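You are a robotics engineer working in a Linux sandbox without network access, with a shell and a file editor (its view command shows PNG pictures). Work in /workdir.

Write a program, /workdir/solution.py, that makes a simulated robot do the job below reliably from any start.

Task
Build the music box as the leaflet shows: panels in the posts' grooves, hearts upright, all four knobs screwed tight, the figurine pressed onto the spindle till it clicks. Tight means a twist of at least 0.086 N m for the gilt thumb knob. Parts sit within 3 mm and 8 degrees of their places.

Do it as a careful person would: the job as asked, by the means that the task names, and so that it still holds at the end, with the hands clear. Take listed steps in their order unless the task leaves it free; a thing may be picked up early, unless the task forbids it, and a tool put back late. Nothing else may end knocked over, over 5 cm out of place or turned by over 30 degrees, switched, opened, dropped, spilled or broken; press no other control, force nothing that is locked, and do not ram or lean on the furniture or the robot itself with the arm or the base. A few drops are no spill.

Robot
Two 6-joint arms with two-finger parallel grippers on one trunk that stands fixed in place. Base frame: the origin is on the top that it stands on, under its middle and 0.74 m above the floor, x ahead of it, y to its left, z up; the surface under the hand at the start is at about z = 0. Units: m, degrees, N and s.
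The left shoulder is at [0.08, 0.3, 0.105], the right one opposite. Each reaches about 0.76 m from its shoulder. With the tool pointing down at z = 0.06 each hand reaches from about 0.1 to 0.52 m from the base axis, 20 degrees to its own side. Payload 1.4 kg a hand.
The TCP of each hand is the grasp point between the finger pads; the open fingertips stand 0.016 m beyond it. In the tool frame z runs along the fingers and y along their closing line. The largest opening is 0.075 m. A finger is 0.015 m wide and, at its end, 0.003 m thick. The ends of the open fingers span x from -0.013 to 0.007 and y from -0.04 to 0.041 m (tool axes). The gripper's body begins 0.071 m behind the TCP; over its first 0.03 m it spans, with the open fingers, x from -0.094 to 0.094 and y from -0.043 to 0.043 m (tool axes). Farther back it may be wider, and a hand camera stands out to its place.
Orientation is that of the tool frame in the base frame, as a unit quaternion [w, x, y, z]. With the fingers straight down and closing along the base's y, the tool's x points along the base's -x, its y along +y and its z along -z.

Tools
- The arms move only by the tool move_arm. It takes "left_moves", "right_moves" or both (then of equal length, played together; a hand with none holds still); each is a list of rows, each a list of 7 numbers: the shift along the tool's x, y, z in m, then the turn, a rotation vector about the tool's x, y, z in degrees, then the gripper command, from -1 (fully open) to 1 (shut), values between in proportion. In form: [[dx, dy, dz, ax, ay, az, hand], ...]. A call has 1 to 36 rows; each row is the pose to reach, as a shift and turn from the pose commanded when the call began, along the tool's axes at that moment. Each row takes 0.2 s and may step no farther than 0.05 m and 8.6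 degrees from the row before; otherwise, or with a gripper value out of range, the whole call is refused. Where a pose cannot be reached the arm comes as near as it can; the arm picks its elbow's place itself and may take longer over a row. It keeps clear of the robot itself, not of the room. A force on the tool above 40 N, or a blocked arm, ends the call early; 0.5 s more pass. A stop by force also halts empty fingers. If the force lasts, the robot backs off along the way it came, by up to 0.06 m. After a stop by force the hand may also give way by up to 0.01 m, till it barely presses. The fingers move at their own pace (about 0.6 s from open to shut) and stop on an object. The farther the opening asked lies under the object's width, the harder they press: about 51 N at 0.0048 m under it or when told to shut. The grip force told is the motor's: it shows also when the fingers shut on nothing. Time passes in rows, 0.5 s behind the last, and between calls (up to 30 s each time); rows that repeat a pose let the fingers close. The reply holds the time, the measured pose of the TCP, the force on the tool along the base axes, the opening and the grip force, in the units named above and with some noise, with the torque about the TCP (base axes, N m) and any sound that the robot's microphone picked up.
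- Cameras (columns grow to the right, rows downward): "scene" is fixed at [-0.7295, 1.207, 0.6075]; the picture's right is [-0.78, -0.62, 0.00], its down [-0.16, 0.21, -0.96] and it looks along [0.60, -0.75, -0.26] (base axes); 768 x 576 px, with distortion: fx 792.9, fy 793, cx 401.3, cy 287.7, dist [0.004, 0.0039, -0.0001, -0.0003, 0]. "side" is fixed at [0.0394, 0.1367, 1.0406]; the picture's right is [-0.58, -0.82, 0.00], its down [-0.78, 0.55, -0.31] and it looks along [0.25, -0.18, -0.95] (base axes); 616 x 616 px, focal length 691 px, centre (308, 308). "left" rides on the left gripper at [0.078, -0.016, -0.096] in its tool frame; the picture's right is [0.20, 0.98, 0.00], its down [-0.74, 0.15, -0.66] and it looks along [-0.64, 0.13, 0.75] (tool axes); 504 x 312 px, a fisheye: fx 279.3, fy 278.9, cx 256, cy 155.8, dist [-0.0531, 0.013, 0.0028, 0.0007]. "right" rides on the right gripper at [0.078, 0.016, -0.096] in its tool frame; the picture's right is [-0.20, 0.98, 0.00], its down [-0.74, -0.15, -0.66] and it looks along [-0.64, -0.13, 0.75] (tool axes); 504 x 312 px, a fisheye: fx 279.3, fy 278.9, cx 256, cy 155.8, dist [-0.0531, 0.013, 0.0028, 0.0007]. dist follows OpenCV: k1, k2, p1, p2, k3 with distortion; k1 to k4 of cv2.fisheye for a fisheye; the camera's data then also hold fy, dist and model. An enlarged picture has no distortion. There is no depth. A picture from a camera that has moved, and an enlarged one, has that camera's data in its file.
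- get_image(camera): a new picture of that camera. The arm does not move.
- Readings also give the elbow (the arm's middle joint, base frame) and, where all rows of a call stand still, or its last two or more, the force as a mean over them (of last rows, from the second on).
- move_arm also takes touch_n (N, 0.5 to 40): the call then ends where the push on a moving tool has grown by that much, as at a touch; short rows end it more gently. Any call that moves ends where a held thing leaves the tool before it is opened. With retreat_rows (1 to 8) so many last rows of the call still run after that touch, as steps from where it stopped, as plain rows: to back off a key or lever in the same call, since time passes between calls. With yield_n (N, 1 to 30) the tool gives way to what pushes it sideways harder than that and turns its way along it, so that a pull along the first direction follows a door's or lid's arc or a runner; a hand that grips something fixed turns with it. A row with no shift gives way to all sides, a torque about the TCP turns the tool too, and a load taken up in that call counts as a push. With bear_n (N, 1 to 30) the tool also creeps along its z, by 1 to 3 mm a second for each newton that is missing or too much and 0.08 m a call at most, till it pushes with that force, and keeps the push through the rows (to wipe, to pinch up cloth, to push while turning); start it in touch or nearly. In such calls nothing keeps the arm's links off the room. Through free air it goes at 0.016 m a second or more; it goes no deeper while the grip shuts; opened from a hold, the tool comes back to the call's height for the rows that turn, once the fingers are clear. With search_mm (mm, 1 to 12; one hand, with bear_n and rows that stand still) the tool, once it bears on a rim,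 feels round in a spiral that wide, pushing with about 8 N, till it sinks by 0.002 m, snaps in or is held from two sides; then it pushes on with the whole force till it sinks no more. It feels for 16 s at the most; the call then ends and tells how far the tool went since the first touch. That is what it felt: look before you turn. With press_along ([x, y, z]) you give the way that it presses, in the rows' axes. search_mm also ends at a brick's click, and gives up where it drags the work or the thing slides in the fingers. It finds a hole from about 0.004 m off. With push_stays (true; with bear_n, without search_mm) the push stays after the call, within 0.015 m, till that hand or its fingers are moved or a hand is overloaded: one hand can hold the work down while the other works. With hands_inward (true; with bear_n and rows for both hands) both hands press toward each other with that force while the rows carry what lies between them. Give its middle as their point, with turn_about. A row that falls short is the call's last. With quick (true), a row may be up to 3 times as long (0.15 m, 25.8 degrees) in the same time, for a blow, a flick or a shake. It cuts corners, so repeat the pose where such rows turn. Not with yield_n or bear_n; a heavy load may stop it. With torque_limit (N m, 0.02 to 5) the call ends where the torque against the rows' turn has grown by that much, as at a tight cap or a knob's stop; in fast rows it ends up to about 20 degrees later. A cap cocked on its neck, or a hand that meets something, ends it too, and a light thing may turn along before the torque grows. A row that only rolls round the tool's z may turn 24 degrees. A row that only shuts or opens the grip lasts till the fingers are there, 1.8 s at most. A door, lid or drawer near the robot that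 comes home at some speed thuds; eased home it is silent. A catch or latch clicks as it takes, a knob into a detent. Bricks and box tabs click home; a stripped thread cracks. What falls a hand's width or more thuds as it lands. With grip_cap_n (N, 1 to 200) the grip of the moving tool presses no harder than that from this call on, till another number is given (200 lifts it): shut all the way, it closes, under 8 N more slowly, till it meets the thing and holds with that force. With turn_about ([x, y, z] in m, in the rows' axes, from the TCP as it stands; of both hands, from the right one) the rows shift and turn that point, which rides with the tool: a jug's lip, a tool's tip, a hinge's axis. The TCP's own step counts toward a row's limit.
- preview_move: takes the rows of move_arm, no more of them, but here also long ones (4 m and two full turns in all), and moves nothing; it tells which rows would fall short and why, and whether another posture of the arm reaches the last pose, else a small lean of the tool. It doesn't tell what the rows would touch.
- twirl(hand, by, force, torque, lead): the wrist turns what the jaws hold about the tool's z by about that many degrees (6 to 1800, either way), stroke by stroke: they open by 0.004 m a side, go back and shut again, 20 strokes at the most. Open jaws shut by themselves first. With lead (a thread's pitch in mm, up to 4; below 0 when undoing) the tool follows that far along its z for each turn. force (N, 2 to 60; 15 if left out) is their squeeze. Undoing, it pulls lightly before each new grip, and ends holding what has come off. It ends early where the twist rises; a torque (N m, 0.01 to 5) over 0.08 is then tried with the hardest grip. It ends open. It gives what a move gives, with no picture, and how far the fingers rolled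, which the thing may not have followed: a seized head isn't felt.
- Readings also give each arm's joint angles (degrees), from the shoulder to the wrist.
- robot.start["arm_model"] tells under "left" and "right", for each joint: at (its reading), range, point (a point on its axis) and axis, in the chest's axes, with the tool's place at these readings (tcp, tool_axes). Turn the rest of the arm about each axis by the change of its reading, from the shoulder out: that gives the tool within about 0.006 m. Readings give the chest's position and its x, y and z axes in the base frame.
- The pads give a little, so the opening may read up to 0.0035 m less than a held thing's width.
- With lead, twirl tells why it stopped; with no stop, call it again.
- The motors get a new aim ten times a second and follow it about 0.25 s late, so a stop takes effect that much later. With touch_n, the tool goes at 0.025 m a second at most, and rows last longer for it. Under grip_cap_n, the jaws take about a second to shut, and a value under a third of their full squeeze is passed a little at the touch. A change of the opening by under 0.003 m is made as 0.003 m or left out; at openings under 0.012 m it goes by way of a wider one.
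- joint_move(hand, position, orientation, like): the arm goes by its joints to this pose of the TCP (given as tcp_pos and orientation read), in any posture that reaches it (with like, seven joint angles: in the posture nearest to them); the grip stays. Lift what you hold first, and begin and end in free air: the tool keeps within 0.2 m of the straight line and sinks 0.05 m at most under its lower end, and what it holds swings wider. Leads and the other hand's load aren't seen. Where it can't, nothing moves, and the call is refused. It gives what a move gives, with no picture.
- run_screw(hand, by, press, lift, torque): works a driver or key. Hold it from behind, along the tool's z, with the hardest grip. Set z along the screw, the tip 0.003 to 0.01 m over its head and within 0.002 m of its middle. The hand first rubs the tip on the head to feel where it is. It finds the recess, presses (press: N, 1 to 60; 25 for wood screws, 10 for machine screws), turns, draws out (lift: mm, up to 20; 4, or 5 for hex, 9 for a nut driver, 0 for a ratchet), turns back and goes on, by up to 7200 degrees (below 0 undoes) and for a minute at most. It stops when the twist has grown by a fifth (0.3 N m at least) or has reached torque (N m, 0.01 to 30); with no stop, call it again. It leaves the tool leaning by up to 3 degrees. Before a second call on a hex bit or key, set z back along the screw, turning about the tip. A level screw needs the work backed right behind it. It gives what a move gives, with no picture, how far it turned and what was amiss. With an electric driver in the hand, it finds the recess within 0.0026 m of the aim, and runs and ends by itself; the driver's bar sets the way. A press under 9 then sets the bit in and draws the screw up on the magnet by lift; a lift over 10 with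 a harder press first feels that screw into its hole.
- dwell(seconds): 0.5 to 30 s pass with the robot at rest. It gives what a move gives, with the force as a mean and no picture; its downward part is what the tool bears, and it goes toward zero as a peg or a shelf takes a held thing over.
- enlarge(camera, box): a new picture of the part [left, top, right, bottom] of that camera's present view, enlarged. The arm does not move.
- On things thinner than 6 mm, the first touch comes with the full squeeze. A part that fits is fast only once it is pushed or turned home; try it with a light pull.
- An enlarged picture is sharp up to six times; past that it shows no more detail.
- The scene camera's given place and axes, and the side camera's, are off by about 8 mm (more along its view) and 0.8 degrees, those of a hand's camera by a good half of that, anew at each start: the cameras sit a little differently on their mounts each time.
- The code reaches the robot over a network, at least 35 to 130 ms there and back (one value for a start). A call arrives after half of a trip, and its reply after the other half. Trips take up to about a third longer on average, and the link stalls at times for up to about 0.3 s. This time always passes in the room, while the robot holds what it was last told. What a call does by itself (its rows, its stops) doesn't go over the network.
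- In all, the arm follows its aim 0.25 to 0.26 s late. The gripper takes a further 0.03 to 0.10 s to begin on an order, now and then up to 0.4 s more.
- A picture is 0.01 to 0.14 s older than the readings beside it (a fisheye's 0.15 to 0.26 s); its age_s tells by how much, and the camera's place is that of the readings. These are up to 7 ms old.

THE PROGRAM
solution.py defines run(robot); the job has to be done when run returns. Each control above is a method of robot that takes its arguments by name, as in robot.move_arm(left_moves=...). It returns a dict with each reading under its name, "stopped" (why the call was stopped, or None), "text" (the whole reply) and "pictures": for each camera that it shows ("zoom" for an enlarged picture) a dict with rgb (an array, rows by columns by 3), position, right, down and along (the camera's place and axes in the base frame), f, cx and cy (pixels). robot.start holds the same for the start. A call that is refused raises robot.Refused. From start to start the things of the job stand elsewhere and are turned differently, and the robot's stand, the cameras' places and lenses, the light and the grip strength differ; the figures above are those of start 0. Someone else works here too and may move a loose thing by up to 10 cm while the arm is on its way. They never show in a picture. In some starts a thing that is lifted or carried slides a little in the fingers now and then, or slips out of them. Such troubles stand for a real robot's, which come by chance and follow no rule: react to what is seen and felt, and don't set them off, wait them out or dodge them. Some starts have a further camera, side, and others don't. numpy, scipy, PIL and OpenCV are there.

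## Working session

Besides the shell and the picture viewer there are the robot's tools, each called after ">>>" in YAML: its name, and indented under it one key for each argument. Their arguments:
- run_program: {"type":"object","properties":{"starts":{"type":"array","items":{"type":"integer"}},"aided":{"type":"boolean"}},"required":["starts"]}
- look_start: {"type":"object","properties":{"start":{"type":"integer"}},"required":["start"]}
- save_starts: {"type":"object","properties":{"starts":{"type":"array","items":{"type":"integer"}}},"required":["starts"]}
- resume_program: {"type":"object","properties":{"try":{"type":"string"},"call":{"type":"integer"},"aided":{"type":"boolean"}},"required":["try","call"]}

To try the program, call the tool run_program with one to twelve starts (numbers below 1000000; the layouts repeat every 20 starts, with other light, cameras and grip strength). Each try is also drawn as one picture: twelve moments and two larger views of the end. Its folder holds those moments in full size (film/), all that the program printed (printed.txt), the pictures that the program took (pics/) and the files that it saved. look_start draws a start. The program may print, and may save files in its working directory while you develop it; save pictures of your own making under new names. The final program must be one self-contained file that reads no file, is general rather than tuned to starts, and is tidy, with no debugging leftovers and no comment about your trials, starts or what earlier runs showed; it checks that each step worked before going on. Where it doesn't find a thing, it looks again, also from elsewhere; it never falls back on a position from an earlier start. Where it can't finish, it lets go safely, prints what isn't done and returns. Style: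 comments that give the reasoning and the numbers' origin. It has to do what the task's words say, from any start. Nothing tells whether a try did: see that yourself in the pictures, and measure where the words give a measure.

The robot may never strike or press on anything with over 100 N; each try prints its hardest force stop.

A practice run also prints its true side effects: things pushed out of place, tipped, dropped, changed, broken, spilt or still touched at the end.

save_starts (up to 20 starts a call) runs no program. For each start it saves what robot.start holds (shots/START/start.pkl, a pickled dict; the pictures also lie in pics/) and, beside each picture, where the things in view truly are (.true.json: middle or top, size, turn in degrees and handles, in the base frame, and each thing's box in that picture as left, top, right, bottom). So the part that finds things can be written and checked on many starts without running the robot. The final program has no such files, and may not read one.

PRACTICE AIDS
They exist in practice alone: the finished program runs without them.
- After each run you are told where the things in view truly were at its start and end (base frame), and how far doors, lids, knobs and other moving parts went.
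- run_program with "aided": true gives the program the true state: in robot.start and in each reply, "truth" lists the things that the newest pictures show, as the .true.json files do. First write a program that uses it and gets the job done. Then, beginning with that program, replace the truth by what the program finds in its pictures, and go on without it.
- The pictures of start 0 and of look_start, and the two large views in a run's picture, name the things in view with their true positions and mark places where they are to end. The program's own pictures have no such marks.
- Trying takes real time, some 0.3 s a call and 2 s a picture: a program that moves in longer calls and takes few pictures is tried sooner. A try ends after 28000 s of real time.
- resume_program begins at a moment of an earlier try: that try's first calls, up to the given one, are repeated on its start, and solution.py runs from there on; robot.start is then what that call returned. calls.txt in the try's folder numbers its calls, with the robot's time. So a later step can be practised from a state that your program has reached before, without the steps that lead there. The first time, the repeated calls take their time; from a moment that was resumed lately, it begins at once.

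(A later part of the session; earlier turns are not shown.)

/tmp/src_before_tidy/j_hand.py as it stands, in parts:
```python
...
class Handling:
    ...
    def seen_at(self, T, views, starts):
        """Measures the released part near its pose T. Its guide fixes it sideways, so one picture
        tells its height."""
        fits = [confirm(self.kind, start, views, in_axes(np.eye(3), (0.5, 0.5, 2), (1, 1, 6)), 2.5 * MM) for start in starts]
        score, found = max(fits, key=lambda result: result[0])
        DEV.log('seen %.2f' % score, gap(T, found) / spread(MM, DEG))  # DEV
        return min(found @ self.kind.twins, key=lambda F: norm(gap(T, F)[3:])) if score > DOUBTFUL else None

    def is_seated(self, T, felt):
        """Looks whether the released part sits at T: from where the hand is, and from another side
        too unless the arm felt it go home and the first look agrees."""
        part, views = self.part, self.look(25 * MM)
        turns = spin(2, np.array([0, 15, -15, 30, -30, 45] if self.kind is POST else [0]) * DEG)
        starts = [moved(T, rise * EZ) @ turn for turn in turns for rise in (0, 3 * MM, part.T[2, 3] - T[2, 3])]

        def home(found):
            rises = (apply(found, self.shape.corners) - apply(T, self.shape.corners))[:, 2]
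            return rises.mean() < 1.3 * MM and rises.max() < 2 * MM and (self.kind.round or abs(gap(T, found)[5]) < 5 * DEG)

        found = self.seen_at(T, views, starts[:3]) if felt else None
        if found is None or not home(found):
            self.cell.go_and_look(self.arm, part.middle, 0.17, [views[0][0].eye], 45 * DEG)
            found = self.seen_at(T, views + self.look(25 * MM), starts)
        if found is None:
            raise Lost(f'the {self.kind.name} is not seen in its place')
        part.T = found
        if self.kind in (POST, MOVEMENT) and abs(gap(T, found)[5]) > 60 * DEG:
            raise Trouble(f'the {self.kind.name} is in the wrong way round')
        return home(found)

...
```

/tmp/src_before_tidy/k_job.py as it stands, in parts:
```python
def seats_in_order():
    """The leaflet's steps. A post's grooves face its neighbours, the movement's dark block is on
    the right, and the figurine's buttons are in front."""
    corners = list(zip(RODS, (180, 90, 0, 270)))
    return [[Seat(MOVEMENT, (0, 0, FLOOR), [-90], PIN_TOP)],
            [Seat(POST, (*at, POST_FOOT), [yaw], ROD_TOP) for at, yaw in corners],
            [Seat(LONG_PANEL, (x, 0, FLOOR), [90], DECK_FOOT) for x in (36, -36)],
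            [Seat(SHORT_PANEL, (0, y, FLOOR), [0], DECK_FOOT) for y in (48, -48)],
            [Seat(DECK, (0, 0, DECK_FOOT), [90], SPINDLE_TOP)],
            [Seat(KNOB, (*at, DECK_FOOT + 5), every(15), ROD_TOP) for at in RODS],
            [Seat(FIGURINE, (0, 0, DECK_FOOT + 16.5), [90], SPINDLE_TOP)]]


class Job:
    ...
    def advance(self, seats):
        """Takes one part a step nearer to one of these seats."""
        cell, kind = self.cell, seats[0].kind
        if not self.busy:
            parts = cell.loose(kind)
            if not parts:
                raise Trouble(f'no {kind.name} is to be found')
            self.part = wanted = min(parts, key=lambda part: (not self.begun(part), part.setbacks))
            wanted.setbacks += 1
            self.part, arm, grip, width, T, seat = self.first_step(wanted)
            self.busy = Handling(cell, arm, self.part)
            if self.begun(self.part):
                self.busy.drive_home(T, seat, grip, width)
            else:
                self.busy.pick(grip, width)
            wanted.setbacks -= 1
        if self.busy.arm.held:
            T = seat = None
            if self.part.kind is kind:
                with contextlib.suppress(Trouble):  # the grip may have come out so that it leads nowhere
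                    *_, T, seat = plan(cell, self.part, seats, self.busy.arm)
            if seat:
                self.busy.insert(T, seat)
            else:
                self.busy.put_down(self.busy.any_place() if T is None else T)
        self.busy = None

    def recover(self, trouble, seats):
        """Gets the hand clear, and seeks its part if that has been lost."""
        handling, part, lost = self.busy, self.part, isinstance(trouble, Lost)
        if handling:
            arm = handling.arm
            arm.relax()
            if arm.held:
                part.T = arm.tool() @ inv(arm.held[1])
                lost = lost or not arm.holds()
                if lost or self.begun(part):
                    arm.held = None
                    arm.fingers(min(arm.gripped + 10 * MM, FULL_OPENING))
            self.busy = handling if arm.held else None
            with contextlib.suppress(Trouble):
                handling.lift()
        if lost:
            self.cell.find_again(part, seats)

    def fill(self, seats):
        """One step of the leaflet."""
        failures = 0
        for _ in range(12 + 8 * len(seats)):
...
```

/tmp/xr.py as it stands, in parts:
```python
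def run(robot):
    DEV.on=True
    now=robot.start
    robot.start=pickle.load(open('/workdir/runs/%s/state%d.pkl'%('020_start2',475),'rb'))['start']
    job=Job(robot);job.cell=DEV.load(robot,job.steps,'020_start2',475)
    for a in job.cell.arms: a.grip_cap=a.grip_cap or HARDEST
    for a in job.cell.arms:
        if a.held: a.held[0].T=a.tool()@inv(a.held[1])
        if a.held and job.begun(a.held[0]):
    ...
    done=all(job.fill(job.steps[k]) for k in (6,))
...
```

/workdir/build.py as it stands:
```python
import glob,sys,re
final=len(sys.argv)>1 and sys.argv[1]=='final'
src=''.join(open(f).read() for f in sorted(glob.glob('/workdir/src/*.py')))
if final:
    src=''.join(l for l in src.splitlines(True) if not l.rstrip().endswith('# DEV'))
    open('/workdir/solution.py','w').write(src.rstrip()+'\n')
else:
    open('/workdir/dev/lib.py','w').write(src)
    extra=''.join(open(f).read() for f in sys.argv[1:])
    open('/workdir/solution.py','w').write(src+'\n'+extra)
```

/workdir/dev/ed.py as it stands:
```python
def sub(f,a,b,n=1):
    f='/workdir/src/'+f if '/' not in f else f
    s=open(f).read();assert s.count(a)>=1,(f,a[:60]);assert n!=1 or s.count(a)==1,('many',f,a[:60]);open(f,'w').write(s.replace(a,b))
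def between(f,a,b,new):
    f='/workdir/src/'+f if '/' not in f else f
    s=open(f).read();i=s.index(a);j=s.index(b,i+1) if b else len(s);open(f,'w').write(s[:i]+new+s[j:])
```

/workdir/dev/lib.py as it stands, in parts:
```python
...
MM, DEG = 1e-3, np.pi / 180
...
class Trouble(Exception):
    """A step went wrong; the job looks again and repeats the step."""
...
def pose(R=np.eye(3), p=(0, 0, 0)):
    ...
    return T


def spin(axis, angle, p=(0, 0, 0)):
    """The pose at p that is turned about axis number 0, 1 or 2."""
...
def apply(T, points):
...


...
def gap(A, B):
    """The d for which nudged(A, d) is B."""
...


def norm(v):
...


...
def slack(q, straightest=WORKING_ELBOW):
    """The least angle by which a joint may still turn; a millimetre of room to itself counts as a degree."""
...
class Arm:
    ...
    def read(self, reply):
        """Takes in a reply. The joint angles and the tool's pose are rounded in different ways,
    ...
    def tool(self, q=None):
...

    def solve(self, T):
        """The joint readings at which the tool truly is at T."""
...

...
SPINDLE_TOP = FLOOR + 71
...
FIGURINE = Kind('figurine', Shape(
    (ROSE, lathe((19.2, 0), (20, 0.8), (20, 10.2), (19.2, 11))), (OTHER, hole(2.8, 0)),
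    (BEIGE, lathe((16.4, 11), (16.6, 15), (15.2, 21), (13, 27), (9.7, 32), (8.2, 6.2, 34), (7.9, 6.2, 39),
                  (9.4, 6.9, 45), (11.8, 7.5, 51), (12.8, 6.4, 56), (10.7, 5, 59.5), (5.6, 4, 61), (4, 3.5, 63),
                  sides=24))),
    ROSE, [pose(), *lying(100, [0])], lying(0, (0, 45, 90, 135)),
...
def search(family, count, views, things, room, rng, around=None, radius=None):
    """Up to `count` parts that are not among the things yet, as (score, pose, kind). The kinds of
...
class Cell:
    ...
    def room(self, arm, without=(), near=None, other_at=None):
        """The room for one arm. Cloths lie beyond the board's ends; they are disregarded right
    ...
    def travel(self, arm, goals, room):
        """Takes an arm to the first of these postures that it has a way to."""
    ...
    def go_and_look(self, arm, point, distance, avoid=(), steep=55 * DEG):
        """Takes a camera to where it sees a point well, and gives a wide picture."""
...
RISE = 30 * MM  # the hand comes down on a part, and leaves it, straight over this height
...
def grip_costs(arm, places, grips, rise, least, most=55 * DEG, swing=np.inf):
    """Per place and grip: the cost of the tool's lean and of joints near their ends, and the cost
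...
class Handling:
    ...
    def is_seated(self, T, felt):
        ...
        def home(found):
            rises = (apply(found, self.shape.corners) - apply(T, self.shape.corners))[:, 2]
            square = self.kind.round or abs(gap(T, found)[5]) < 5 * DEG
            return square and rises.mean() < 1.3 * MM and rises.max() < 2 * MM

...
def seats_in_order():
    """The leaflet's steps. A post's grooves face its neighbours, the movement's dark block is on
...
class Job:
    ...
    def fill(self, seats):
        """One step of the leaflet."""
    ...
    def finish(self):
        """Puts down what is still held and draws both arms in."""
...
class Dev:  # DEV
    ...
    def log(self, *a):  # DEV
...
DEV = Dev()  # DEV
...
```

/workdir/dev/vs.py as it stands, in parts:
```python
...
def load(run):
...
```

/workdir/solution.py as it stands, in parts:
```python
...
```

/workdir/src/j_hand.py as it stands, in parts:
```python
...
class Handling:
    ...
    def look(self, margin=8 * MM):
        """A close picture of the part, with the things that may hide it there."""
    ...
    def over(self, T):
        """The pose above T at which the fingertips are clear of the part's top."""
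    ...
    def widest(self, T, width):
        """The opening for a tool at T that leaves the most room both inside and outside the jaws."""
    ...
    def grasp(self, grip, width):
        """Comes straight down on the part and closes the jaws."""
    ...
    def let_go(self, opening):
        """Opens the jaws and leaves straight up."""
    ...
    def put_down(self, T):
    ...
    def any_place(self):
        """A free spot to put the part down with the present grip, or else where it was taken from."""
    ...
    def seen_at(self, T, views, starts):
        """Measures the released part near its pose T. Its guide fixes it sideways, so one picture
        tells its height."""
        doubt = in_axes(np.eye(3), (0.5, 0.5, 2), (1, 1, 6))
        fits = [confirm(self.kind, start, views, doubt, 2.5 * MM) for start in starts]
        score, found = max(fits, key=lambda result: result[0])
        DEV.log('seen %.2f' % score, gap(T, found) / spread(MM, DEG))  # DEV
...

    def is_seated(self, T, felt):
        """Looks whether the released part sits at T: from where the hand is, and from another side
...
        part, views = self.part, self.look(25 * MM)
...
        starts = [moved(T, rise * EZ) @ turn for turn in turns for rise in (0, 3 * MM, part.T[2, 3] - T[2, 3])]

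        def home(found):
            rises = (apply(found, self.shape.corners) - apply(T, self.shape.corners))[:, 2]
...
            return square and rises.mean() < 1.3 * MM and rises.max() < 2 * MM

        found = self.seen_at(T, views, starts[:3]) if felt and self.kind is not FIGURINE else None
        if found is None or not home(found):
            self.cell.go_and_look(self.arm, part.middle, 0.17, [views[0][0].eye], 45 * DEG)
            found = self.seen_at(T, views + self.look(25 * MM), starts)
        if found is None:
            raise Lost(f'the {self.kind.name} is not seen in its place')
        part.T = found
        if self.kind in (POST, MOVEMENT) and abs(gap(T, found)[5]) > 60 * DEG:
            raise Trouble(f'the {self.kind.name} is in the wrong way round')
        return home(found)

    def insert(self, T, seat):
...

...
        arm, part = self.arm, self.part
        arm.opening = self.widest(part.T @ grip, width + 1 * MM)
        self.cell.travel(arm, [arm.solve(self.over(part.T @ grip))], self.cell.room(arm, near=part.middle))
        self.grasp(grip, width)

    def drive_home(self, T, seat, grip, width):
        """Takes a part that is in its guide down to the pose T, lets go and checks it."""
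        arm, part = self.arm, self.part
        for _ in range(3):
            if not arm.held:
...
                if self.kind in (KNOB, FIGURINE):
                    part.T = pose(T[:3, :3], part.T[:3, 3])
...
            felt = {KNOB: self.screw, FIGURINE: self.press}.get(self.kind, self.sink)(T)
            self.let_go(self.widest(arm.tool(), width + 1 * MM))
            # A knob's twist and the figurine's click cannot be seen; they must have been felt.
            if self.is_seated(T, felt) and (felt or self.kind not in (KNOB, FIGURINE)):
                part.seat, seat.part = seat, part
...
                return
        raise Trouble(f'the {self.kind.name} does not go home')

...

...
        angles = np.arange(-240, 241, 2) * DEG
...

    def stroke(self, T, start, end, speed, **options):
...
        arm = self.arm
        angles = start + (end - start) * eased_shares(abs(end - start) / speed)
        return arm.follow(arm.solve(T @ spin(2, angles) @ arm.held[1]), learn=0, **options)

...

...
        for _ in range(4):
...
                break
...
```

```bash
cd /workdir && cat > /tmp/e5.py <<'E'
import sys
sys.path.insert(0,'dev')
from ed import *
sub('j_hand.py','''        return min(found @ self.kind.twins, key=lambda F: norm(gap(T, F)[3:])) if score > DOUBTFUL else None
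''','''        twins = [found] if self.kind is FIGURINE else found @ self.kind.twins
        return min(twins, key=lambda twin: norm(gap(T, twin)[3:])) if score > DOUBTFUL else None
''')
sub('j_hand.py','''        too unless the arm felt it go home and the first look agrees."""
        part, views = self.part, self.look(25 * MM)
        turns = spin(2, np.array([0, 15, -15, 30, -30, 45] if self.kind is POST else [0]) * DEG)
''','''        too unless the arm felt it go home and the first look agrees. Which way the figurine faces
        cannot be told from every side, so it is always seen from two."""
        part, views = self.part, self.look(25 * MM)
        step = {POST: 15 * DEG, FIGURINE: 30 * DEG}.get(self.kind)
        turns = spin(2, step * np.array([0, 1, -1, 2, -2, 3])) if step else [pose()]
''')
sub('j_hand.py','''            square = self.kind.round or abs(gap(T, found)[5]) < 5 * DEG
''','''            square = self.kind in (KNOB, FIGURINE) or abs(gap(T, found)[5]) < 5 * DEG
''')
sub('j_hand.py','''starts[:3]) if felt else None''','''starts[:3]) if felt and self.kind is not FIGURINE else None''')
sub('j_hand.py','''    def drive_home(self, T, seat, grip, width):''','''    def take_again(self, grip, width):
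        arm, part = self.arm, self.part
        arm.opening = self.widest(part.T @ grip, width + 1 * MM)
        self.cell.travel(arm, [arm.solve(self.over(part.T @ grip))], self.cell.room(arm, near=part.middle))
        self.grasp(grip, width)

    def drive_home(self, T, seat, grip, width):''')
sub('j_hand.py','''                if self.kind in (KNOB, FIGURINE):
                    part.T = pose(T[:3, :3], part.T[:3, 3])
                arm.opening = self.widest(part.T @ grip, width + 1 * MM)
                self.cell.travel(arm, [arm.solve(self.over(part.T @ grip))], self.cell.room(arm, near=part.middle))
                self.grasp(grip, width)
''','''                if self.kind is FIGURINE:  # it is pressed home facing as it does
                    turn = spin(2, gap(T, part.T)[5])
                    T, grip = T @ turn, inv(turn) @ grip
                if self.kind in (KNOB, FIGURINE):
                    part.T = pose(T[:3, :3], part.T[:3, 3])
                self.take_again(grip, width)
''')
sub('j_hand.py','''                part.seat, seat.part = seat, part
                return
''','''                part.seat, seat.part = seat, part
                if self.kind is FIGURINE:
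                    self.face_front(T, grip, width)
                return
''')
sub('j_hand.py','''    def stroke(self, T, start, end, speed, **options):
        """Turns the hand about the knob's axis, from one angle to another from the pose T."""''','''    def span(self, T, grip):
        """The highest and the lowest angle to which the hand can turn a part from the pose T."""
        angles = np.arange(-240, 241, 2) * DEG
        blocked = angles[(slack(self.arm.solve(T @ spin(2, angles) @ grip)) < 5 * DEG) & (abs(angles) > 3 * DEG)]
        return blocked[blocked > 0].min(), blocked[blocked < 0].max()

    def stroke(self, T, start, end, speed, **options):
        """Turns the hand about the part's axis, from one angle to another from the pose T."""''')
sub('j_hand.py','''        angles = np.arange(-240, 241, 2) * DEG
        blocked = angles[(slack(arm.solve(T @ spin(2, angles) @ arm.held[1])) < 5 * DEG) & (abs(angles) > 3 * DEG)]
        first, last = blocked[blocked > 0].min(), blocked[blocked < 0].max()
        DEV.log('span\'''','''        first, last = self.span(T, arm.held[1])
        DEV.log('span\'''')
s=open('src/j_hand.py').read().rstrip('\n')+'''

    def face_front(self, T, grip, width):
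        """Turns the figurine, which is free to turn on its spindle, till it faces as in the leaflet.
        The hand works round the pose in which it pressed it on."""
        part, front = self.part, self.cell.plinth @ self.part.seat.poses[0]
        highest, lowest = self.span(T, grip)
        for _ in range(4):
            off = gap(front, part.T)[5]
            DEV.log('faces %.1f' % (off / DEG), lowest / DEG, highest / DEG)  # DEV
            if abs(off) < 4 * DEG:
                break
            start = np.clip(off / 2, lowest + 10 * DEG, highest - 10 * DEG)
            end = np.clip(start - off, lowest, highest)
            part.T = front @ spin(2, off)
            self.take_again(inv(part.T) @ T @ spin(2, start) @ grip, width)
            self.stroke(part.T, 0, end - start, 40 * DEG)
            self.let_go(self.widest(self.arm.tool(), width + 1 * MM))
            if not self.is_seated(front, False):
                part.seat.part = part.seat = None
                raise Trouble('the figurine has come loose')

'''
open('src/j_hand.py','w').write(s)
E
python3 /tmp/e5.py; tail -5 src/j_hand.py; head -3 src/k_job.py; cat dev/rs.sh; ls runs/033_start66/state*.pkl | sort -V | tail -4; tail -32 runs/033_start66/log.txt | cut -c1-170
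```

```text
            self.let_go(self.widest(self.arm.tool(), width + 1 * MM))
            if not self.is_seated(front, False):
                part.seat.part = part.seat = None
                raise Trouble('the figurine has come loose')


def seats_in_order():
    """The leaflet's steps. A post's grooves face its neighbours, the movement's dark block is on
# rs.sh run call which
cd /workdir; sed "s/RUN/'$1'/g; s/CALL/$2/g; s/WHICH/$3/" dev/xr.py > /tmp/xr.py; python3 build.py /tmp/xr.py
runs/033_start66/state503.pkl
runs/033_start66/state613.pkl
runs/033_start66/state694.pkl
runs/033_start66/state712.pkl
[109] == plan figurine right 6.1 regrip lean 40 > 44 t=1447
[109] regain left [-0.3  1.2 -1.5  0.9  0.  -0.5] moved [ 0.  -0.  -0.   0.   0.   0.1] at [ 33.4  21.3  76.   68.5  82.8 -19.9]
[110] spot figurine 0.49 [ 0.2 -0.1  0.6  1.1 -1.2  0.2]
[110] settled after 0 [ 2.5 -0.5  0.3  0.8 -1.8  0.6]
[110] regain right [-0.8  0.8  0.9 -1.7 -1.  -1.2] moved [ 0.1  0.  -0.  -0.  -0.   0.1] at [-11.4 -24.6 147.6  15.6  84.5  -7.9]
[110] settled after 2 [ 1.1 -0.3  0.3  0.  -0.4  0.2]
[110] closed 38.6 of 40.0 57.2
[111] wide 0.44
[111] feel 0.53 [ 0.6 -0.   0.2 -0.7  0.6 -0.1]
[111] == plan figurine right 5.3 regrip lean 41 > 44 t=1466
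[112] wide 0.41
[112] feel 0.49 [-0.1  0.   0.1 -0.  -0.  -0.1]
[112] state 712
[112] == plan figurine left 0.3 seat lean 15 > 15 t=1482
[112] regain right [-0.1 -0.7 -1.3  0.8 -0.1 -0.4] moved [ 0.1  0.1  0.  -0.1 -0.  -0. ] at [ 17.   -7.1 132.8  51.5  44.6  90. ]
[112] regain left [ 0.2  1.8 -1.9 -0.2  0.7  0.7] moved [-0.1 -0.  -0.   0.  -0.1 -0. ] at [ 65.1  31.1  67.2  74.1 101.4  64.4]
[113] spot figurine 0.38 [ 0.4 -2.3  0.1  0.1  0.1 -1.4]
[113] settled after 1 [ 0.5 -0.9 -0.3  1.   0.5 -0.2]
[113] settled after 1 [ 0.8 -0.3 -0.5  0.   0.1 -0.8]
[113] closed 38.4 of 40.0 57.5
[114] wide 0.40
[114] feel 0.48 [ 0.9 -0.1  0.2 -0.3  0.1 -0.2]
[114] == plan figurine left 0.2 seat lean 15 > 15 t=1504
[115] feel 0.51 [ 0.   0.   0.2 -0.   0.6 -0.1]
[116] plinth [-0.2  0.3  0.1  0.   0.1 -0.1]
[116] settled after 0 [-0.4 -0.3  0.1 -0.3 -0.9 -0.6]
[116] settled after 0 [ 0.1 -0.2  1.   0.  -0.2 -0.3]
[116] engage: sank 2.3 off [-0.3 -0.3 -0.1 -0.2 -0.3] [-0.8  1.8  1.6]
[116] press 5 left 0.7 [ 2.4 -2.2  8.1] [-0.2 -1.2 -0.7 -0.7 -0.6 -0.2]
[116] HEARD ['heard: snap']
[116] press 9 left -1.0 [ 2.5 -1.9 13.7] [-0.4 -1.2  1.  -0.6 -0.3 -0.2]
[117] seen 0.36 [-0.2 -0.3  0.4  0.   0.8 -1. ]
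```

```bash
cd /workdir && cat > /tmp/e6.py <<'E'
import sys
sys.path.insert(0,'dev')
from ed import *
sub('j_hand.py','''        arm, part = self.arm, self.part
        arm.opening = self.widest(part.T @ grip, width + 1 * MM)
''','''        arm, part = self.arm, self.part
        arm.opening, arm.heard = self.widest(part.T @ grip, width + 1 * MM), ''
''')
E
python3 /tmp/e6.py; cat dev/xr.py; cat > dev/xface.py <<'E'
WRONG = XWRONG
def run(robot):
    DEV.on = True
    job = Job.__new__(Job); job.steps = seats_in_order(); job.cell = DEV.load(robot, job.steps, '033_start66', 712)
    job.part = job.busy = None; job.troubles = Trouble, robot.Refused, np.linalg.LinAlgError
    seat = job.steps[-1][0]; right = seat.poses.copy(); seat.poses = right @ spin(2, WRONG * DEG)
    face = Handling.face_front
    def patched(self, *a):
        seat.poses = right
        return face(self, *a)
    Handling.face_front = patched
    print(job.fill(job.steps[-1])); job.finish()
    print(open('log.txt').read())
E
sed 's/XWRONG/165/' dev/xface.py > /tmp/xf.py; python3 build.py /tmp/xf.py
```

```text
def run(robot):
    DEV.on=True
    now=robot.start
    robot.start=pickle.load(open('/workdir/runs/%s/state%d.pkl'%(RUN,CALL),'rb'))['start']
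    job=Job(robot);job.cell=DEV.load(robot,job.steps,RUN,CALL)
    for a in job.cell.arms: a.grip_cap=a.grip_cap or HARDEST
    for a in job.cell.arms:
        if a.held: a.held[0].T=a.tool()@inv(a.held[1])
        if a.held and job.begun(a.held[0]):
            p=a.held[0];s=job.begun(p)[0];p.T=s.poses[0];Handling(job.cell,a,p).let_go(.034);p.seat,s.part=s,p
    done=all(job.fill(job.steps[k]) for k in WHICH)
    job.finish();print(done)
```

>>> resume_program:
  try: "033_start66"
  call: 712

```text
start 66: the program ran to its end; ended at 1656 s after 87 calls; force stops 0; side effects: none; picture: runs/038_start66/film.png
truly, at the start (base frame, m): musical movement middle [0.379, 0.216, 0.054], turned 71.0 degrees; grooved corner post middle [0.423, 0.033, 0.043], turned 81.0 degrees; grooved corner post middle [0.443, 0.196, 0.043], turned 5.0 degrees; grooved corner post middle [0.134, 0.19, 0.01], turned -82.0 degrees; grooved corner post middle [0.2, -0.021, 0.043], turned -156.0 degrees; long striped panel middle [0.42, 0.34, 0.041], turned -90.0 degrees; long striped panel middle [0.36, 0.34, 0.041], turned -90.0 degrees; short striped panel middle [0.3, 0.34, 0.041], turned -90.0 degrees; short striped panel middle [0.24, 0.34, 0.041], turned -90.0 degrees; music box deck middle [0.449, -0.345, 0.027], turned -28.0 degrees; gilt thumb knob middle [0.27, -0.12, 0.028], turned -90.0 degrees; gilt thumb knob middle [0.27, -0.175, 0.028], turned -90.0 degrees; gilt thumb knob middle [0.27, -0.23, 0.028], turned -90.0 degrees; gilt thumb knob middle [0.27, -0.285, 0.028], turned -90.0 degrees; turntable figurine middle [0.319, -0.344, 0.034], turned 175.0 degrees; rose-print napkin middle [0.29, -0.523, 0.018], its own corners [[0.259, -0.455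, 0.001], [0.165, -0.549, 0.003], [0.4, -0.551, 0.001], [0.365, -0.447, 0.002]], 27% lying open
truly, at the end (base frame, m): musical movement middle [0.345, 0.03, 0.067], turned -91.0 degrees; grooved corner post middle [0.382, 0.077, 0.053], turned 179.0 degrees; grooved corner post middle [0.308, -0.017, 0.053], turned 0.0 degrees; grooved corner post middle [0.38, -0.019, 0.053], turned 89.0 degrees; grooved corner post middle [0.31, 0.079, 0.053], turned -90.0 degrees; long striped panel middle [0.381, 0.03, 0.054], turned 89.0 degrees; long striped panel middle [0.309, 0.031, 0.054], turned -91.0 degrees; short striped panel middle [0.344, -0.018, 0.054], turned 179.0 degrees; short striped panel middle [0.346, 0.078, 0.054], turned 179.0 degrees; music box deck middle [0.345, 0.03, 0.086], turned 89.0 degrees; gilt thumb knob middle [0.382, 0.078, 0.093], turned -46.0 degrees; gilt thumb knob middle [0.309, -0.018, 0.093], turned 6.0 degrees; gilt thumb knob middle [0.381, -0.018, 0.093], turned 26.0 degrees; gilt thumb knob middle [0.31, 0.078, 0.093], turned -147.0 degrees; turntable figurine middle [0.345, 0.03, 0.127], turned 44.0 degrees; rose-print napkin middle [0.29, -0.523, 0.018], its own corners [[0.259, -0.455, 0.001], [0.165, -0.549, 0.003], [0.4, -0.551, 0.001], [0.365, -0.447, 0.002]], 27% lying open
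True
[-1] state 712
[-1] == plan figurine right 1.4 seat lean 15 > 15 t=1482
[-1] regain right [-0.1 -0.7 -1.3  0.8 -0.1 -0.4] moved [ 0.1  0.1  0.  -0.1 -0.  -0. ] at [ 17.   -7.1 132.8  51.5  44.6  90. ]
[0] spot figurine 0.34 [ 0.4 -2.2  0.1 -0.1 -0.1  2.7]
[0] settled after 0 [-0.4 -1.7  0.   0.1 -0.1  2.8]
[0] settled after 0 [ 0.2  0.9  0.7  0.1 -0.   0. ]
[0] closed 38.6 of 40.0 57.2
[1] wide 0.41
[1] feel 0.48 [-0.1 -0.1  0.2 -0.3  0.2  1.6]
[1] == plan figurine right 1.4 seat lean 15 > 15 t=1500
[2] wide 0.42
[2] feel 0.50 [-0.2 -0.1  0.4 -0.   0.2  0.1]
[3] plinth [ 0.   0.4  0.   0.   0.1 -0.1]
[3] settled after 1 [ 0.3  0.2 -0.   0.4 -0.4 -0.2]
[3] settled after 4 [-0.1 -0.1  1.1  0.1 -0.   0.2]
[3] engage: sank -1.1 off [ 0.2  0.1 -0.1  0.2  0.1] [-1.4 -1.   1.1]
[3] engage: sank -1.2 off [-0.2 -0.1 -0.1  0.2 -0. ] [-1.3 -0.6 -1.3]
[3] engage: sank 4.5 off [ 1.2  1.3  0.5 -0.4  0.3] [-1.3 -0.3  0.6]
[3] press 5 left -0.3 [1.1 0.6 5.1] [-0.1  1.9  0.3  0.9 -0.2  0.3]
[3] HEARD ['heard: snap']
[3] press 9 left -2.7 [ 4.   1.3 13.5] [-0.1  2.   2.7  0.9 -0.2  0.2]
[4] regain right [-0.5 -1.4  1.4 -1.4  0.5 -0.8] moved [ 0.   0.1  0.  -0.  -0.1 -0. ] at [ 37.1  -9.4 116.   18.1  77.9  16.9]
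[6] seen 0.43 [-0.3 -0.1  1.2  0.3 -0.1  0.9]
[6] faces 165.9 -18.0 16.0
[6] settled after 0 [ 0.1  2.1 -2.7 -0.3  0.8 -0.2]
[6] settled after 2 [ 0.2 -0.  -0.7  0.8  0.8  0.2]
[6] closed 38.4 of 38.6 56.9
[7] feel 0.46 [ 0.7  0.1 -0.2 -0.1  0.7  0.1]
[10] seen 0.43 [  0.2   0.4   1.1   0.3   0.1 -30.4]
[10] faces -30.4 -18.0 16.0
[10] settled after 0 [-0.5  0.4 -0.5 -0.   0.2  0.1]
[10] settled after 1 [-0.1 -0.2 -1.4 -0.4  0.4  0.1]
[10] closed 38.4 of 38.6 57.0
[11] wide 0.43
[11] feel 0.50 [0.7 0.1 0.2 0.1 0.4 1.3]
[12] regain right [ 0.1 -1.6 -0.6  0.5 -0.1  0.1] moved [-0.1  0.   0.1 -0.1  0.   0. ] at [37.5 32.4 54.2 85.9 73.3 77.5]
[14] seen 0.46 [ -0.   -0.1   1.2   0.2  -0.3 166.2]
[14] faces 166.2 -18.0 16.0
[14] settled after 0 [ 1.7  0.6 -2.7 -0.4  0.7 -0.1]
[14] settled after 2 [-0.   0.3  1.3  0.4  0.   0.1]
[14] closed 38.6 of 38.6 57.0
[15] wide 0.43
[15] feel 0.50 [-0.2  0.1 -0.1 -0.2  0.6 -0.3]
[18] seen 0.44 [  0.2   0.6   1.1   0.2  -0.4 150.3]
[18] faces 150.3 -18.0 16.0
[18] settled after 0 [-2.8 -1.2 -3.3 -0.8  1.4 -0.8]
[18] settled after 1 [ 0.  -0.  -0.4 -0.   0.4  0.1]
[18] closed 38.6 of 38.6 56.7
[19] wide 0.44
[19] feel 0.52 [ 0.7  0.1 -0.1 -0.2  0.6  1.6]
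[22] seen 0.44 [  0.2   0.4   0.6   0.2  -0.4 134.4]
```

```bash
cd /workdir && python3 - <<'E'
import glob,re,numpy as np,collections
D=collections.defaultdict(list)
for f in sorted(glob.glob('runs/03[0235]_start*/log.txt')):
    kind=None
    for l in open(f):
        m=re.search(r'== plan (\w+( panel)?)',l)
        if m: kind=m.group(1)
        m=re.search(r'\] seen ([\d.]+) \[(.*)\]',l)
        if m: D[kind].append([float(m.group(1))]+[float(x) for x in m.group(2).split()])
for k,v in D.items():
    v=np.array(v);print(k,len(v),'score',np.percentile(v[:,0],[0,10,50]).round(2),'dz',np.percentile(v[:,3],[0,10,50,90,100]).round(1),'yaw',np.percentile(abs(v[:,6]),[50,90,100]).round(1))
E
grep -h -A0 "press \|HEARD" runs/03[235]_start*/log.txt | grep -B1 -A1 HEARD | grep press | awk '{print $2,$3,$5}' | tr '\n' ';'
```

```text
movement 22 score [0.44 0.48 0.52] dz [-1.4 -0.7 -0.5 -0.2  0.1] yaw [0.2 0.3 0.4]
post 117 score [0.38 0.49 0.56] dz [-0.4  0.1  0.6  3.1  3.3] yaw [ 0.5 13.9 34.1]
long panel 64 score [0.28 0.34 0.48] dz [0.2 0.3 0.6 2.7 3.7] yaw [0.4 0.7 0.9]
short panel 57 score [0.18 0.25 0.41] dz [-0.1  0.3  0.7  1.5  2.9] yaw [0.3 0.6 0.9]
deck 27 score [0.38 0.42 0.47] dz [-0.8 -0.4  0.   2.3  4.2] yaw [0.2 0.4 0.8]
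knob 168 score [0.4 0.5 0.6] dz [-1.2 -0.5  0.   0.5  1.1] yaw [1.4 3.5 6.5]
figurine 24 score [0.22 0.24 0.32] dz [-2.   0.3  0.6  0.9  1. ] yaw [1.2 2.6 3.1]
press 5 -0.3;press 13 -0.2;press 16 -1.5;press 9 -0.0;press 13 -1.7;press 5 1.2;press 9 0.1;press 5 -0.3;press 9 -1.9;press 5 1.6;press 9 -0.4;press 5 1.5;press 9 -0.2;press 9 -0.6;press 13 -2.3;press 9 0.3;press 13 -1.1;press 5 1.4;press 9 -0.1;press 5 0.7;press 9 -1.0;press 9 0.1;press 13 -1.3;press 5 1.6;press 9 0.0;press 9 0.2;press 13 -1.1;press 5 0.7;press 9 -0.8;press 5 0.9;press 9 -0.3;press 5 -0.7;
```

```bash
cd /workdir && cat > /tmp/e7.py <<'E'
import sys
sys.path.insert(0,'dev')
from ed import *
s=open('src/j_hand.py').read()
s=s[:s.index('    def face_front(')]+'''    def turn(self, grip, angle):
        """Turns the figurine on its spindle, and tells whether it is still home."""
        T = self.part.T
        self.take_again(grip, 40 * MM)
        self.stroke(T, 0, angle, 40 * DEG)
        self.let_go(self.widest(self.arm.tool(), 40 * MM))
        return self.is_seated(T @ spin(2, angle), False)

'''
open('src/j_hand.py','w').write(s)
sub('j_hand.py','''                if self.kind is FIGURINE:
                    self.face_front(T, grip, width)
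''','')
sub('j_hand.py','''    def span(self, T, grip):
        """The highest and the lowest angle to which the hand can turn a part from the pose T."""
        angles = np.arange(-240, 241, 2) * DEG
        blocked = angles[(slack(self.arm.solve(T @ spin(2, angles) @ grip)) < 5 * DEG) & (abs(angles) > 3 * DEG)]
        return blocked[blocked > 0].min(), blocked[blocked < 0].max()

''','')
sub('j_hand.py','''        first, last = self.span(T, arm.held[1])
''','''        angles = np.arange(-240, 241, 2) * DEG
        blocked = angles[(slack(arm.solve(T @ spin(2, angles) @ arm.held[1])) < 5 * DEG) & (abs(angles) > 3 * DEG)]
        first, last = blocked[blocked > 0].min(), blocked[blocked < 0].max()
''')
sub('j_hand.py','''        too unless the arm felt it go home and the first look agrees. Which way the figurine faces
        cannot be told from every side, so it is always seen from two."""''','''        too unless the arm felt it go home and the first look agrees. The figurine is always seen
        from its front or back as well, since its flanks do not tell which way it faces."""''')
sub('j_hand.py','''            self.cell.go_and_look(self.arm, part.middle, 0.17, [views[0][0].eye], 45 * DEG)
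''','''            flanks = apply(T, np.array([(1, 0, 1), (-1, 0, 1)])) if self.kind is FIGURINE else []
            self.cell.go_and_look(self.arm, part.middle, 0.17, [views[0][0].eye, *flanks], 45 * DEG)
''')
sub('k_job.py','''DECK_FOOT + 16.5), [90], SPINDLE_TOP)''','''DECK_FOOT + 17.3), [90], SPINDLE_TOP)''')
sub('k_job.py','''                self.busy.put_down(self.busy.any_place() if T is None else T)
        self.busy = None
''','''                self.busy.put_down(self.busy.any_place() if T is None else T)
        if kind is FIGURINE and seats[0].part:
            self.face_front(seats[0])
        self.busy = None

    def face_front(self, seat):
        """The figurine is free to turn on its spindle. Turns it till it faces as in the leaflet, each
        time with the arm and the upright grip that get farthest in one stroke."""
        cell, part, front = self.cell, seat.part, self.cell.plinth @ seat.poses[0]
        grips = FIGURINE.grips[FIGURINE.costs == 0]
        for _ in range(4):
            off = gap(front, part.T)[5]
            DEV.log('faces %.1f' % (off / DEG))  # DEV
            if abs(off) < 4 * DEG:
                break
            part.T, turns = front @ spin(2, off), np.linspace(0, -off, 30)
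            costs = [grip_costs(arm, part.T @ spin(2, turns), grips, RISE, 5 * DEG) for arm in cell.arms]
            costs = np.maximum.accumulate(costs, 1) - 100 * abs(turns)[:, None]
            a, k, g = np.unravel_index(costs.argmin(), costs.shape)
            self.busy = Handling(cell, cell.arms[a], part)
            if not self.busy.turn(grips[g], turns[k]):
                seat.part = part.seat = None
                raise Trouble('the figurine has come loose')
''')
s=open('dev/xface.py').read().replace('Handling.face_front','Job.face_front').replace("    print(open('log.txt').read())\n","    print(''.join(l for l in open('log.txt') if any(k in l for k in ('faces','seen','!!','plan','press'))))\n")
open('dev/xface.py','w').write(s)
E
python3 /tmp/e7.py; sed 's/XWRONG/165/' dev/xface.py > /tmp/xf.py; python3 build.py /tmp/xf.py
python3 - <<'E'
import glob,re,numpy as np,collections
D=collections.defaultdict(list)
for f in sorted(glob.glob('/workdir/runs/03[0235]_start*/log.txt')):
    kind=None;last=None
    for l in open(f):
        m=re.search(r'== plan (\w+( panel)?)',l)
        if m:
            if last: D[kind].append(last);last=None
            kind=m.group(1)
        m=re.search(r'\] seen ([\d.]+) \[(.*)\]',l)
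        if m: last=(float(m.group(1)),float(m.group(2).split()[2]))
for k,v in D.items(): v=np.array(v);print(k,len(v),np.sort(v[:,0])[:8],np.sort(v[:,1])[-8:])
E
```

```text
movement 22 [0.44 0.48 0.48 0.49 0.49 0.49 0.5  0.5 ] [-0.4 -0.4 -0.3 -0.3 -0.2 -0.2  0.1  0.1]
post 88 [0.38 0.42 0.45 0.46 0.47 0.47 0.48 0.48] [0.9 1.  1.  1.1 1.1 1.2 1.2 1.2]
long panel 43 [0.36 0.39 0.39 0.42 0.43 0.44 0.46 0.46] [0.7 0.7 0.8 0.8 0.9 0.9 1.  1.3]
short panel 42 [0.26 0.28 0.29 0.3  0.31 0.31 0.31 0.32] [1.  1.  1.1 1.1 1.1 1.2 1.2 1.2]
deck 22 [0.38 0.38 0.4  0.43 0.45 0.46 0.46 0.46] [-0.   0.1  0.1  0.1  0.1  0.2  0.3  2.3]
knob 83 [0.4  0.43 0.44 0.45 0.46 0.46 0.46 0.47] [0.7 0.7 0.7 0.7 0.8 0.8 0.8 1.1]
figurine 1 [0.22] [-2.]
```

>>> resume_program:
  try: "033_start66"
  call: 712

```text
start 66: the program ran to its end; ended at 1643 s after 83 calls; force stops 0; side effects: none; picture: runs/039_start66/film.png
truly, at the start (base frame, m): musical movement middle [0.379, 0.216, 0.054], turned 71.0 degrees; grooved corner post middle [0.423, 0.033, 0.043], turned 81.0 degrees; grooved corner post middle [0.443, 0.196, 0.043], turned 5.0 degrees; grooved corner post middle [0.134, 0.19, 0.01], turned -82.0 degrees; grooved corner post middle [0.2, -0.021, 0.043], turned -156.0 degrees; long striped panel middle [0.42, 0.34, 0.041], turned -90.0 degrees; long striped panel middle [0.36, 0.34, 0.041], turned -90.0 degrees; short striped panel middle [0.3, 0.34, 0.041], turned -90.0 degrees; short striped panel middle [0.24, 0.34, 0.041], turned -90.0 degrees; music box deck middle [0.449, -0.345, 0.027], turned -28.0 degrees; gilt thumb knob middle [0.27, -0.12, 0.028], turned -90.0 degrees; gilt thumb knob middle [0.27, -0.175, 0.028], turned -90.0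 degrees; gilt thumb knob middle [0.27, -0.23, 0.028], turned -90.0 degrees; gilt thumb knob middle [0.27, -0.285, 0.028], turned -90.0 degrees; turntable figurine middle [0.319, -0.344, 0.034], turned 175.0 degrees; rose-print napkin middle [0.29, -0.523, 0.018], its own corners [[0.259, -0.455, 0.001], [0.165, -0.549, 0.003], [0.4, -0.551, 0.001], [0.365, -0.447, 0.002]], 27% lying open
truly, at the end (base frame, m): grooved corner post middle [0.308, -0.017, 0.053], turned 0.0 degrees; long striped panel middle [0.309, 0.031, 0.054], turned -91.0 degrees; music box deck middle [0.345, 0.03, 0.086], turned 89.0 degrees; gilt thumb knob middle [0.382, 0.078, 0.093], turned -46.0 degrees; gilt thumb knob middle [0.309, -0.018, 0.093], turned 6.0 degrees; gilt thumb knob middle [0.381, -0.018, 0.093], turned 26.0 degrees; gilt thumb knob middle [0.31, 0.078, 0.093], turned -147.0 degrees; turntable figurine middle [0.345, 0.03, 0.127], turned -72.0 degrees; rose-print napkin middle [0.29, -0.523, 0.018], its own corners [[0.259, -0.455, 0.001], [0.165, -0.549, 0.003], [0.4, -0.551, 0.001], [0.365, -0.447, 0.002]], 27% lying open; pink baby t-shirt middle [0.268, 0.576, 0.034], its own corners (two of the hem, then the upper outer ends) [[0.22, 0.537, 0.002], [0.251, 0.554, 0.002], [0.348, 0.525, 0.006], [0.231, 0.666, 0.001]], the middle of its top edge [0.348, 0.619, 0.008], 23% lying open
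True
[-1] == plan figurine right 1.4 seat lean 15 > 15 t=1482
[1] == plan figurine right 1.4 seat lean 15 > 15 t=1502
[3] press 5 left -1.4 [3.9 2.3 7.6] [-1.   2.7  1.4  0.8 -0.5  0.2]
[3] press 9 left -3.7 [ 4.8  1.7 13.9] [-0.8  2.8  3.7  0.6 -0.2  0.2]
[6] seen 0.44 [ 0.3 -0.4 -0.1  0.2 -0.2  1.2]
[6] faces 166.2
[10] seen 0.49 [-0.1  0.5  0.2  0.4 -0.2 68.5]
[10] faces 108.6
[14] seen 0.43 [-0.8  1.   0.2  0.3 -0.2 79. ]
[14] faces 79.0
[18] seen 0.43 [ 0.1  0.5  0.3  0.2 -0.3 38.7]
[18] faces 38.7
[22] seen 0.47 [-0.1  0.1  0.2  0.  -0.3 16.2]
```

```bash
cd /workdir && sed 's/XWRONG/165/' dev/xface.py > /tmp/xf.py; cat >> /tmp/xf.py <<'E'
def _yaw(h, tag):
    r = h.arm.robot.get_image(camera=h.arm.name)
    print(tag, [t['yaw'] for t in r['truth'] if 'figurine' in t['name']], 'hand %.0f' % (gap(h.T0, h.arm.tool())[5] / DEG), h.arm.motor / DEG, r[h.arm.name + '_gripper_width'], r[h.arm.name + '_ft_torque'])
def _turn(self, grip, angle):
    T = self.part.T
    self.take_again(grip, 40 * MM); self.T0 = self.arm.tool(); _yaw(self, 'gripped %.0f' % (angle / DEG))
    print(self.stroke(T, 0, angle, 40 * DEG)); _yaw(self, 'turned')
    self.let_go(self.widest(self.arm.tool(), 40 * MM)); _yaw(self, 'free')
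    self.arm.robot.dwell(seconds=5); _yaw(self, 'later')
    raise Trouble('end')
Handling.turn = _turn
E
python3 build.py /tmp/xf.py
```

```text
(no output)
```

>>> resume_program:
  try: "033_start66"
  call: 712
  aided: true

```text
start 66: the program crashed; ended at 2255 s after 290 calls; force stops 0; side effects: music figure is still touched; picture: runs/040_start66/film.png
truly, at the start (base frame, m): musical movement middle [0.379, 0.216, 0.054], turned 71.0 degrees; grooved corner post middle [0.423, 0.033, 0.043], turned 81.0 degrees; grooved corner post middle [0.443, 0.196, 0.043], turned 5.0 degrees; grooved corner post middle [0.134, 0.19, 0.01], turned -82.0 degrees; grooved corner post middle [0.2, -0.021, 0.043], turned -156.0 degrees; long striped panel middle [0.42, 0.34, 0.041], turned -90.0 degrees; long striped panel middle [0.36, 0.34, 0.041], turned -90.0 degrees; short striped panel middle [0.3, 0.34, 0.041], turned -90.0 degrees; short striped panel middle [0.24, 0.34, 0.041], turned -90.0 degrees; music box deck middle [0.449, -0.345, 0.027], turned -28.0 degrees; gilt thumb knob middle [0.27, -0.12, 0.028], turned -90.0 degrees; gilt thumb knob middle [0.27, -0.175, 0.028], turned -90.0 degrees; gilt thumb knob middle [0.27, -0.23, 0.028], turned -90.0 degrees; gilt thumb knob middle [0.27, -0.285, 0.028], turned -90.0 degrees; turntable figurine middle [0.319, -0.344, 0.034], turned 175.0 degrees; rose-print napkin middle [0.29, -0.523, 0.018], its own corners [[0.259, -0.455, 0.001], [0.165, -0.549, 0.003], [0.4, -0.551, 0.001], [0.365, -0.447, 0.002]], 27% lying open
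truly, at the end (base frame, m): grooved corner post middle [0.309, -0.017, 0.053], turned 0.0 degrees; grooved corner post middle [0.31, 0.079, 0.053], turned -90.0 degrees; long striped panel middle [0.31, 0.031, 0.054], turned -91.0 degrees; music box deck middle [0.346, 0.031, 0.086], turned 89.0 degrees; gilt thumb knob middle [0.382, 0.079, 0.093], turned -45.0 degrees; gilt thumb knob middle [0.31, -0.018, 0.093], turned 7.0 degrees; gilt thumb knob middle [0.382, -0.017, 0.093], turned 27.0 degrees; gilt thumb knob middle [0.31, 0.078, 0.093], turned -146.0 degrees; turntable figurine middle [0.346, 0.03, 0.127], turned 74.0 degrees; music box plinth middle [0.346, 0.031, 0.055], turned -90.0 degrees; blue project board middle [0.345, 0.03, 0.015], turned -90.0 degrees; rose-print napkin middle [0.29, -0.523, 0.018], its own corners [[0.259, -0.455, 0.001], [0.165, -0.549, 0.003], [0.4, -0.551, 0.001], [0.365, -0.447, 0.002]], 27% lying open; music box leaflet middle [0.622, 0.03, 0.133], turned -90.0 degrees
Setback: the figurine is not seen in its place
Setback: no figurine is to be found
Setback: no figurine is to be found
Setback: no figurine is to be found
Traceback (most recent call last):
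  File "solution.py", line 2471, in run
    print(job.fill(job.steps[-1])); job.finish()
          ~~~~~~~~^^^^^^^^^^^^^^^
  File "solution.py", line 2394, in fill
    self.advance(free)
    ~~~~~~~~~~~~^^^^^^
  File "solution.py", line 2345, in advance
    self.face_front(seats[0])
    ~~~~~~~~~~~~~~~^^^^^^^^^^
  File "solution.py", line 2469, in patched
    return face(self, *a)
  File "solution.py", line 2363, in face_front
    if not self.busy.turn(grips[g], turns[k]):
           ~~~~~~~~~~~~~~^^^^^^^^^^^^^^^^^^^^
  File "solution.py", line 2478, in _turn
    self.take_again(grip, 40 * MM); self.T0 = self.arm.tool(); _yaw(self, 'gripped %.0f' % (angle / DEG))
                                                               ~~~~^^^^^^^^^^^^^^^^^^^^^^^^^^^^^^^^^^^^^^
  File "solution.py", line 2475, in _yaw
    print(tag, [t['yaw'] for t in r['truth'] if 'figurine' in t['name']], 'hand %.0f' % (gap(h.T0, h.arm.tool())[5] / DEG), h.arm.motor / DEG, r[h.arm.name + '_gripper_width'], r[h.arm.name + '_ft_torque'])
                                                                                                                                               ~^^^^^^^^^^^^^^^^^^^^^^^^^^^^^^^
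KeyError: 'left_gripper_width'
```

```bash
cd /workdir && grep -v "regain\|settled" runs/040_start66/log.txt | cut -c1-150 | head -50; python3 - <<'E'
import glob,cv2,numpy as np
fs=sorted(glob.glob('/workdir/runs/040_start66/pics/*zoom.png'))[:12]
ims=[]
for k,f in enumerate(fs):
    im=cv2.resize(cv2.imread(f),(252,252));cv2.putText(im,str(k),(4,16),0,.6,(0,255,255),2);ims.append(im)
cv2.imwrite('/workdir/v/m40.png',np.vstack([np.hstack(ims[i:i+6]) for i in range(0,12,6)]))
E
```

```text
[-1] state 712
[-1] == plan figurine right 1.4 seat lean 15 > 15 t=1482
[0] spot figurine 0.36 [ 0.4 -2.2  0.1 -0.  -0.   2.7]
[0] closed 38.6 of 40.0 57.2
[1] wide 0.41
[1] feel 0.49 [-0.  -0.1  0.2 -0.4  0.2  2.1]
[1] == plan figurine right 1.4 seat lean 15 > 15 t=1500
[2] wide 0.43
[2] feel 0.51 [-0.2 -0.1  0.3 -0.   0.2  0.2]
[3] plinth [ 0.   0.4  0.   0.   0.1 -0.1]
[3] engage: sank 0.3 off [ 0.9  0.1  0.  -0.2  0.6] [-2.  -1.4  1.4]
[3] engage: sank -0.9 off [ 0.1 -0.5 -0.  -0.1  0.6] [-2.  -1.2 -3. ]
[3] engage: sank 1.8 off [ 1.2 -1.4 -0.2 -0.6  0.6] [-3.7 -3.1  0.1]
[3] press 5 left 4.1 [3.1 1.4 8. ] [ 1.  -1.  -4.1 -0.  -0.6  0.6]
[3] press 9 left 3.3 [ 2.6  1.9 12.8] [ 1.1 -0.5 -3.3  0.2 -0.6  0.6]
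[3] press 13 left 2.3 [ 1.9  1.2 15.4] [ 1.3 -0.2 -2.3  0.3 -0.7  0.5]
[3] press 16 left 1.7 [-0.2  0.1 17.4] [ 1.4  0.1 -1.7  0.3 -0.6  0.4]
[3] press 19 left -0.5 [ 1.8  1.2 21.5] [ 2.4  0.8  0.5  0.6 -0.9  0.3]
[3] skirt 0.0
[3] press 10 left -15.0 [ 0.4 -0.5  7. ] [ 1.  10.2 15.   4.1  0.2 -1.2]
[3] press 16 left -17.5 [ 3.  -0.5 20.4] [ 2.1  9.4 17.5  2.5 -0.2 -0.7]
[3] press 21 left -19.8 [-0.4 -2.1 22.9] [ 3.4 10.5 19.8  2.6 -0.3 -0.7]
[3] press 25 left -22.3 [ 2.3 -1.4 28.1] [ 3.7 10.6 22.3  2.8 -0.5 -0.7]
[3] press 29 left -25.3 [ 2.3 -0.8 31.8] [ 3.7 10.6 25.3  2.7 -0.4 -0.7]
[3] press 33 left -26.2 [ 1.4 -1.3 36.7] [ 3.8 11.  26.2  2.7 -0.4 -0.7]
[6] seen 0.07 [-1.2  3.3  3.9  6.7 -1.2 76.1]
[6] !! trouble Lost('the figurine is not seen in its place')
[10] find_in 0.04 [-3.  -1.1 96.3]
[29] found figurine 0.32 [-34.1  38.3 110.4]
[33]   closely 0.32
[33] state 816
[47] found figurine 0.25 [-142.   518.9   17.9]
[51]   closely 0.08
[51] !! trouble Trouble('no figurine is to be found')
[51] state 854
[65] !! trouble Trouble('no figurine is to be found')
[65] state 886
[79] !! trouble Trouble('no figurine is to be found')
[79] state 919
[93] found figurine 0.27 [-33.9  38.2 108.2]
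[97]   closely 0.39
[97] == plan figurine left 5.3 regrip lean 20 > 39 t=2162
[98] spot figurine 0.47 [ 0.6 -0.8 -0.3 -4.5  4.4  1.4]
[98] closed 38.6 of 40.0 56.5
[99] wide 0.44
[99] feel 0.52 [ 0.4 -0.1  0.6  0.5  0.8 -0.9]
[99] == plan figurine left 5.1 regrip lean 23 > 39 t=2187
[100] wide 0.34
[100] feel 0.41 [ 0.7 -0.1 -0.8 -0.2  0.2  0.5]
[100] state 971
```

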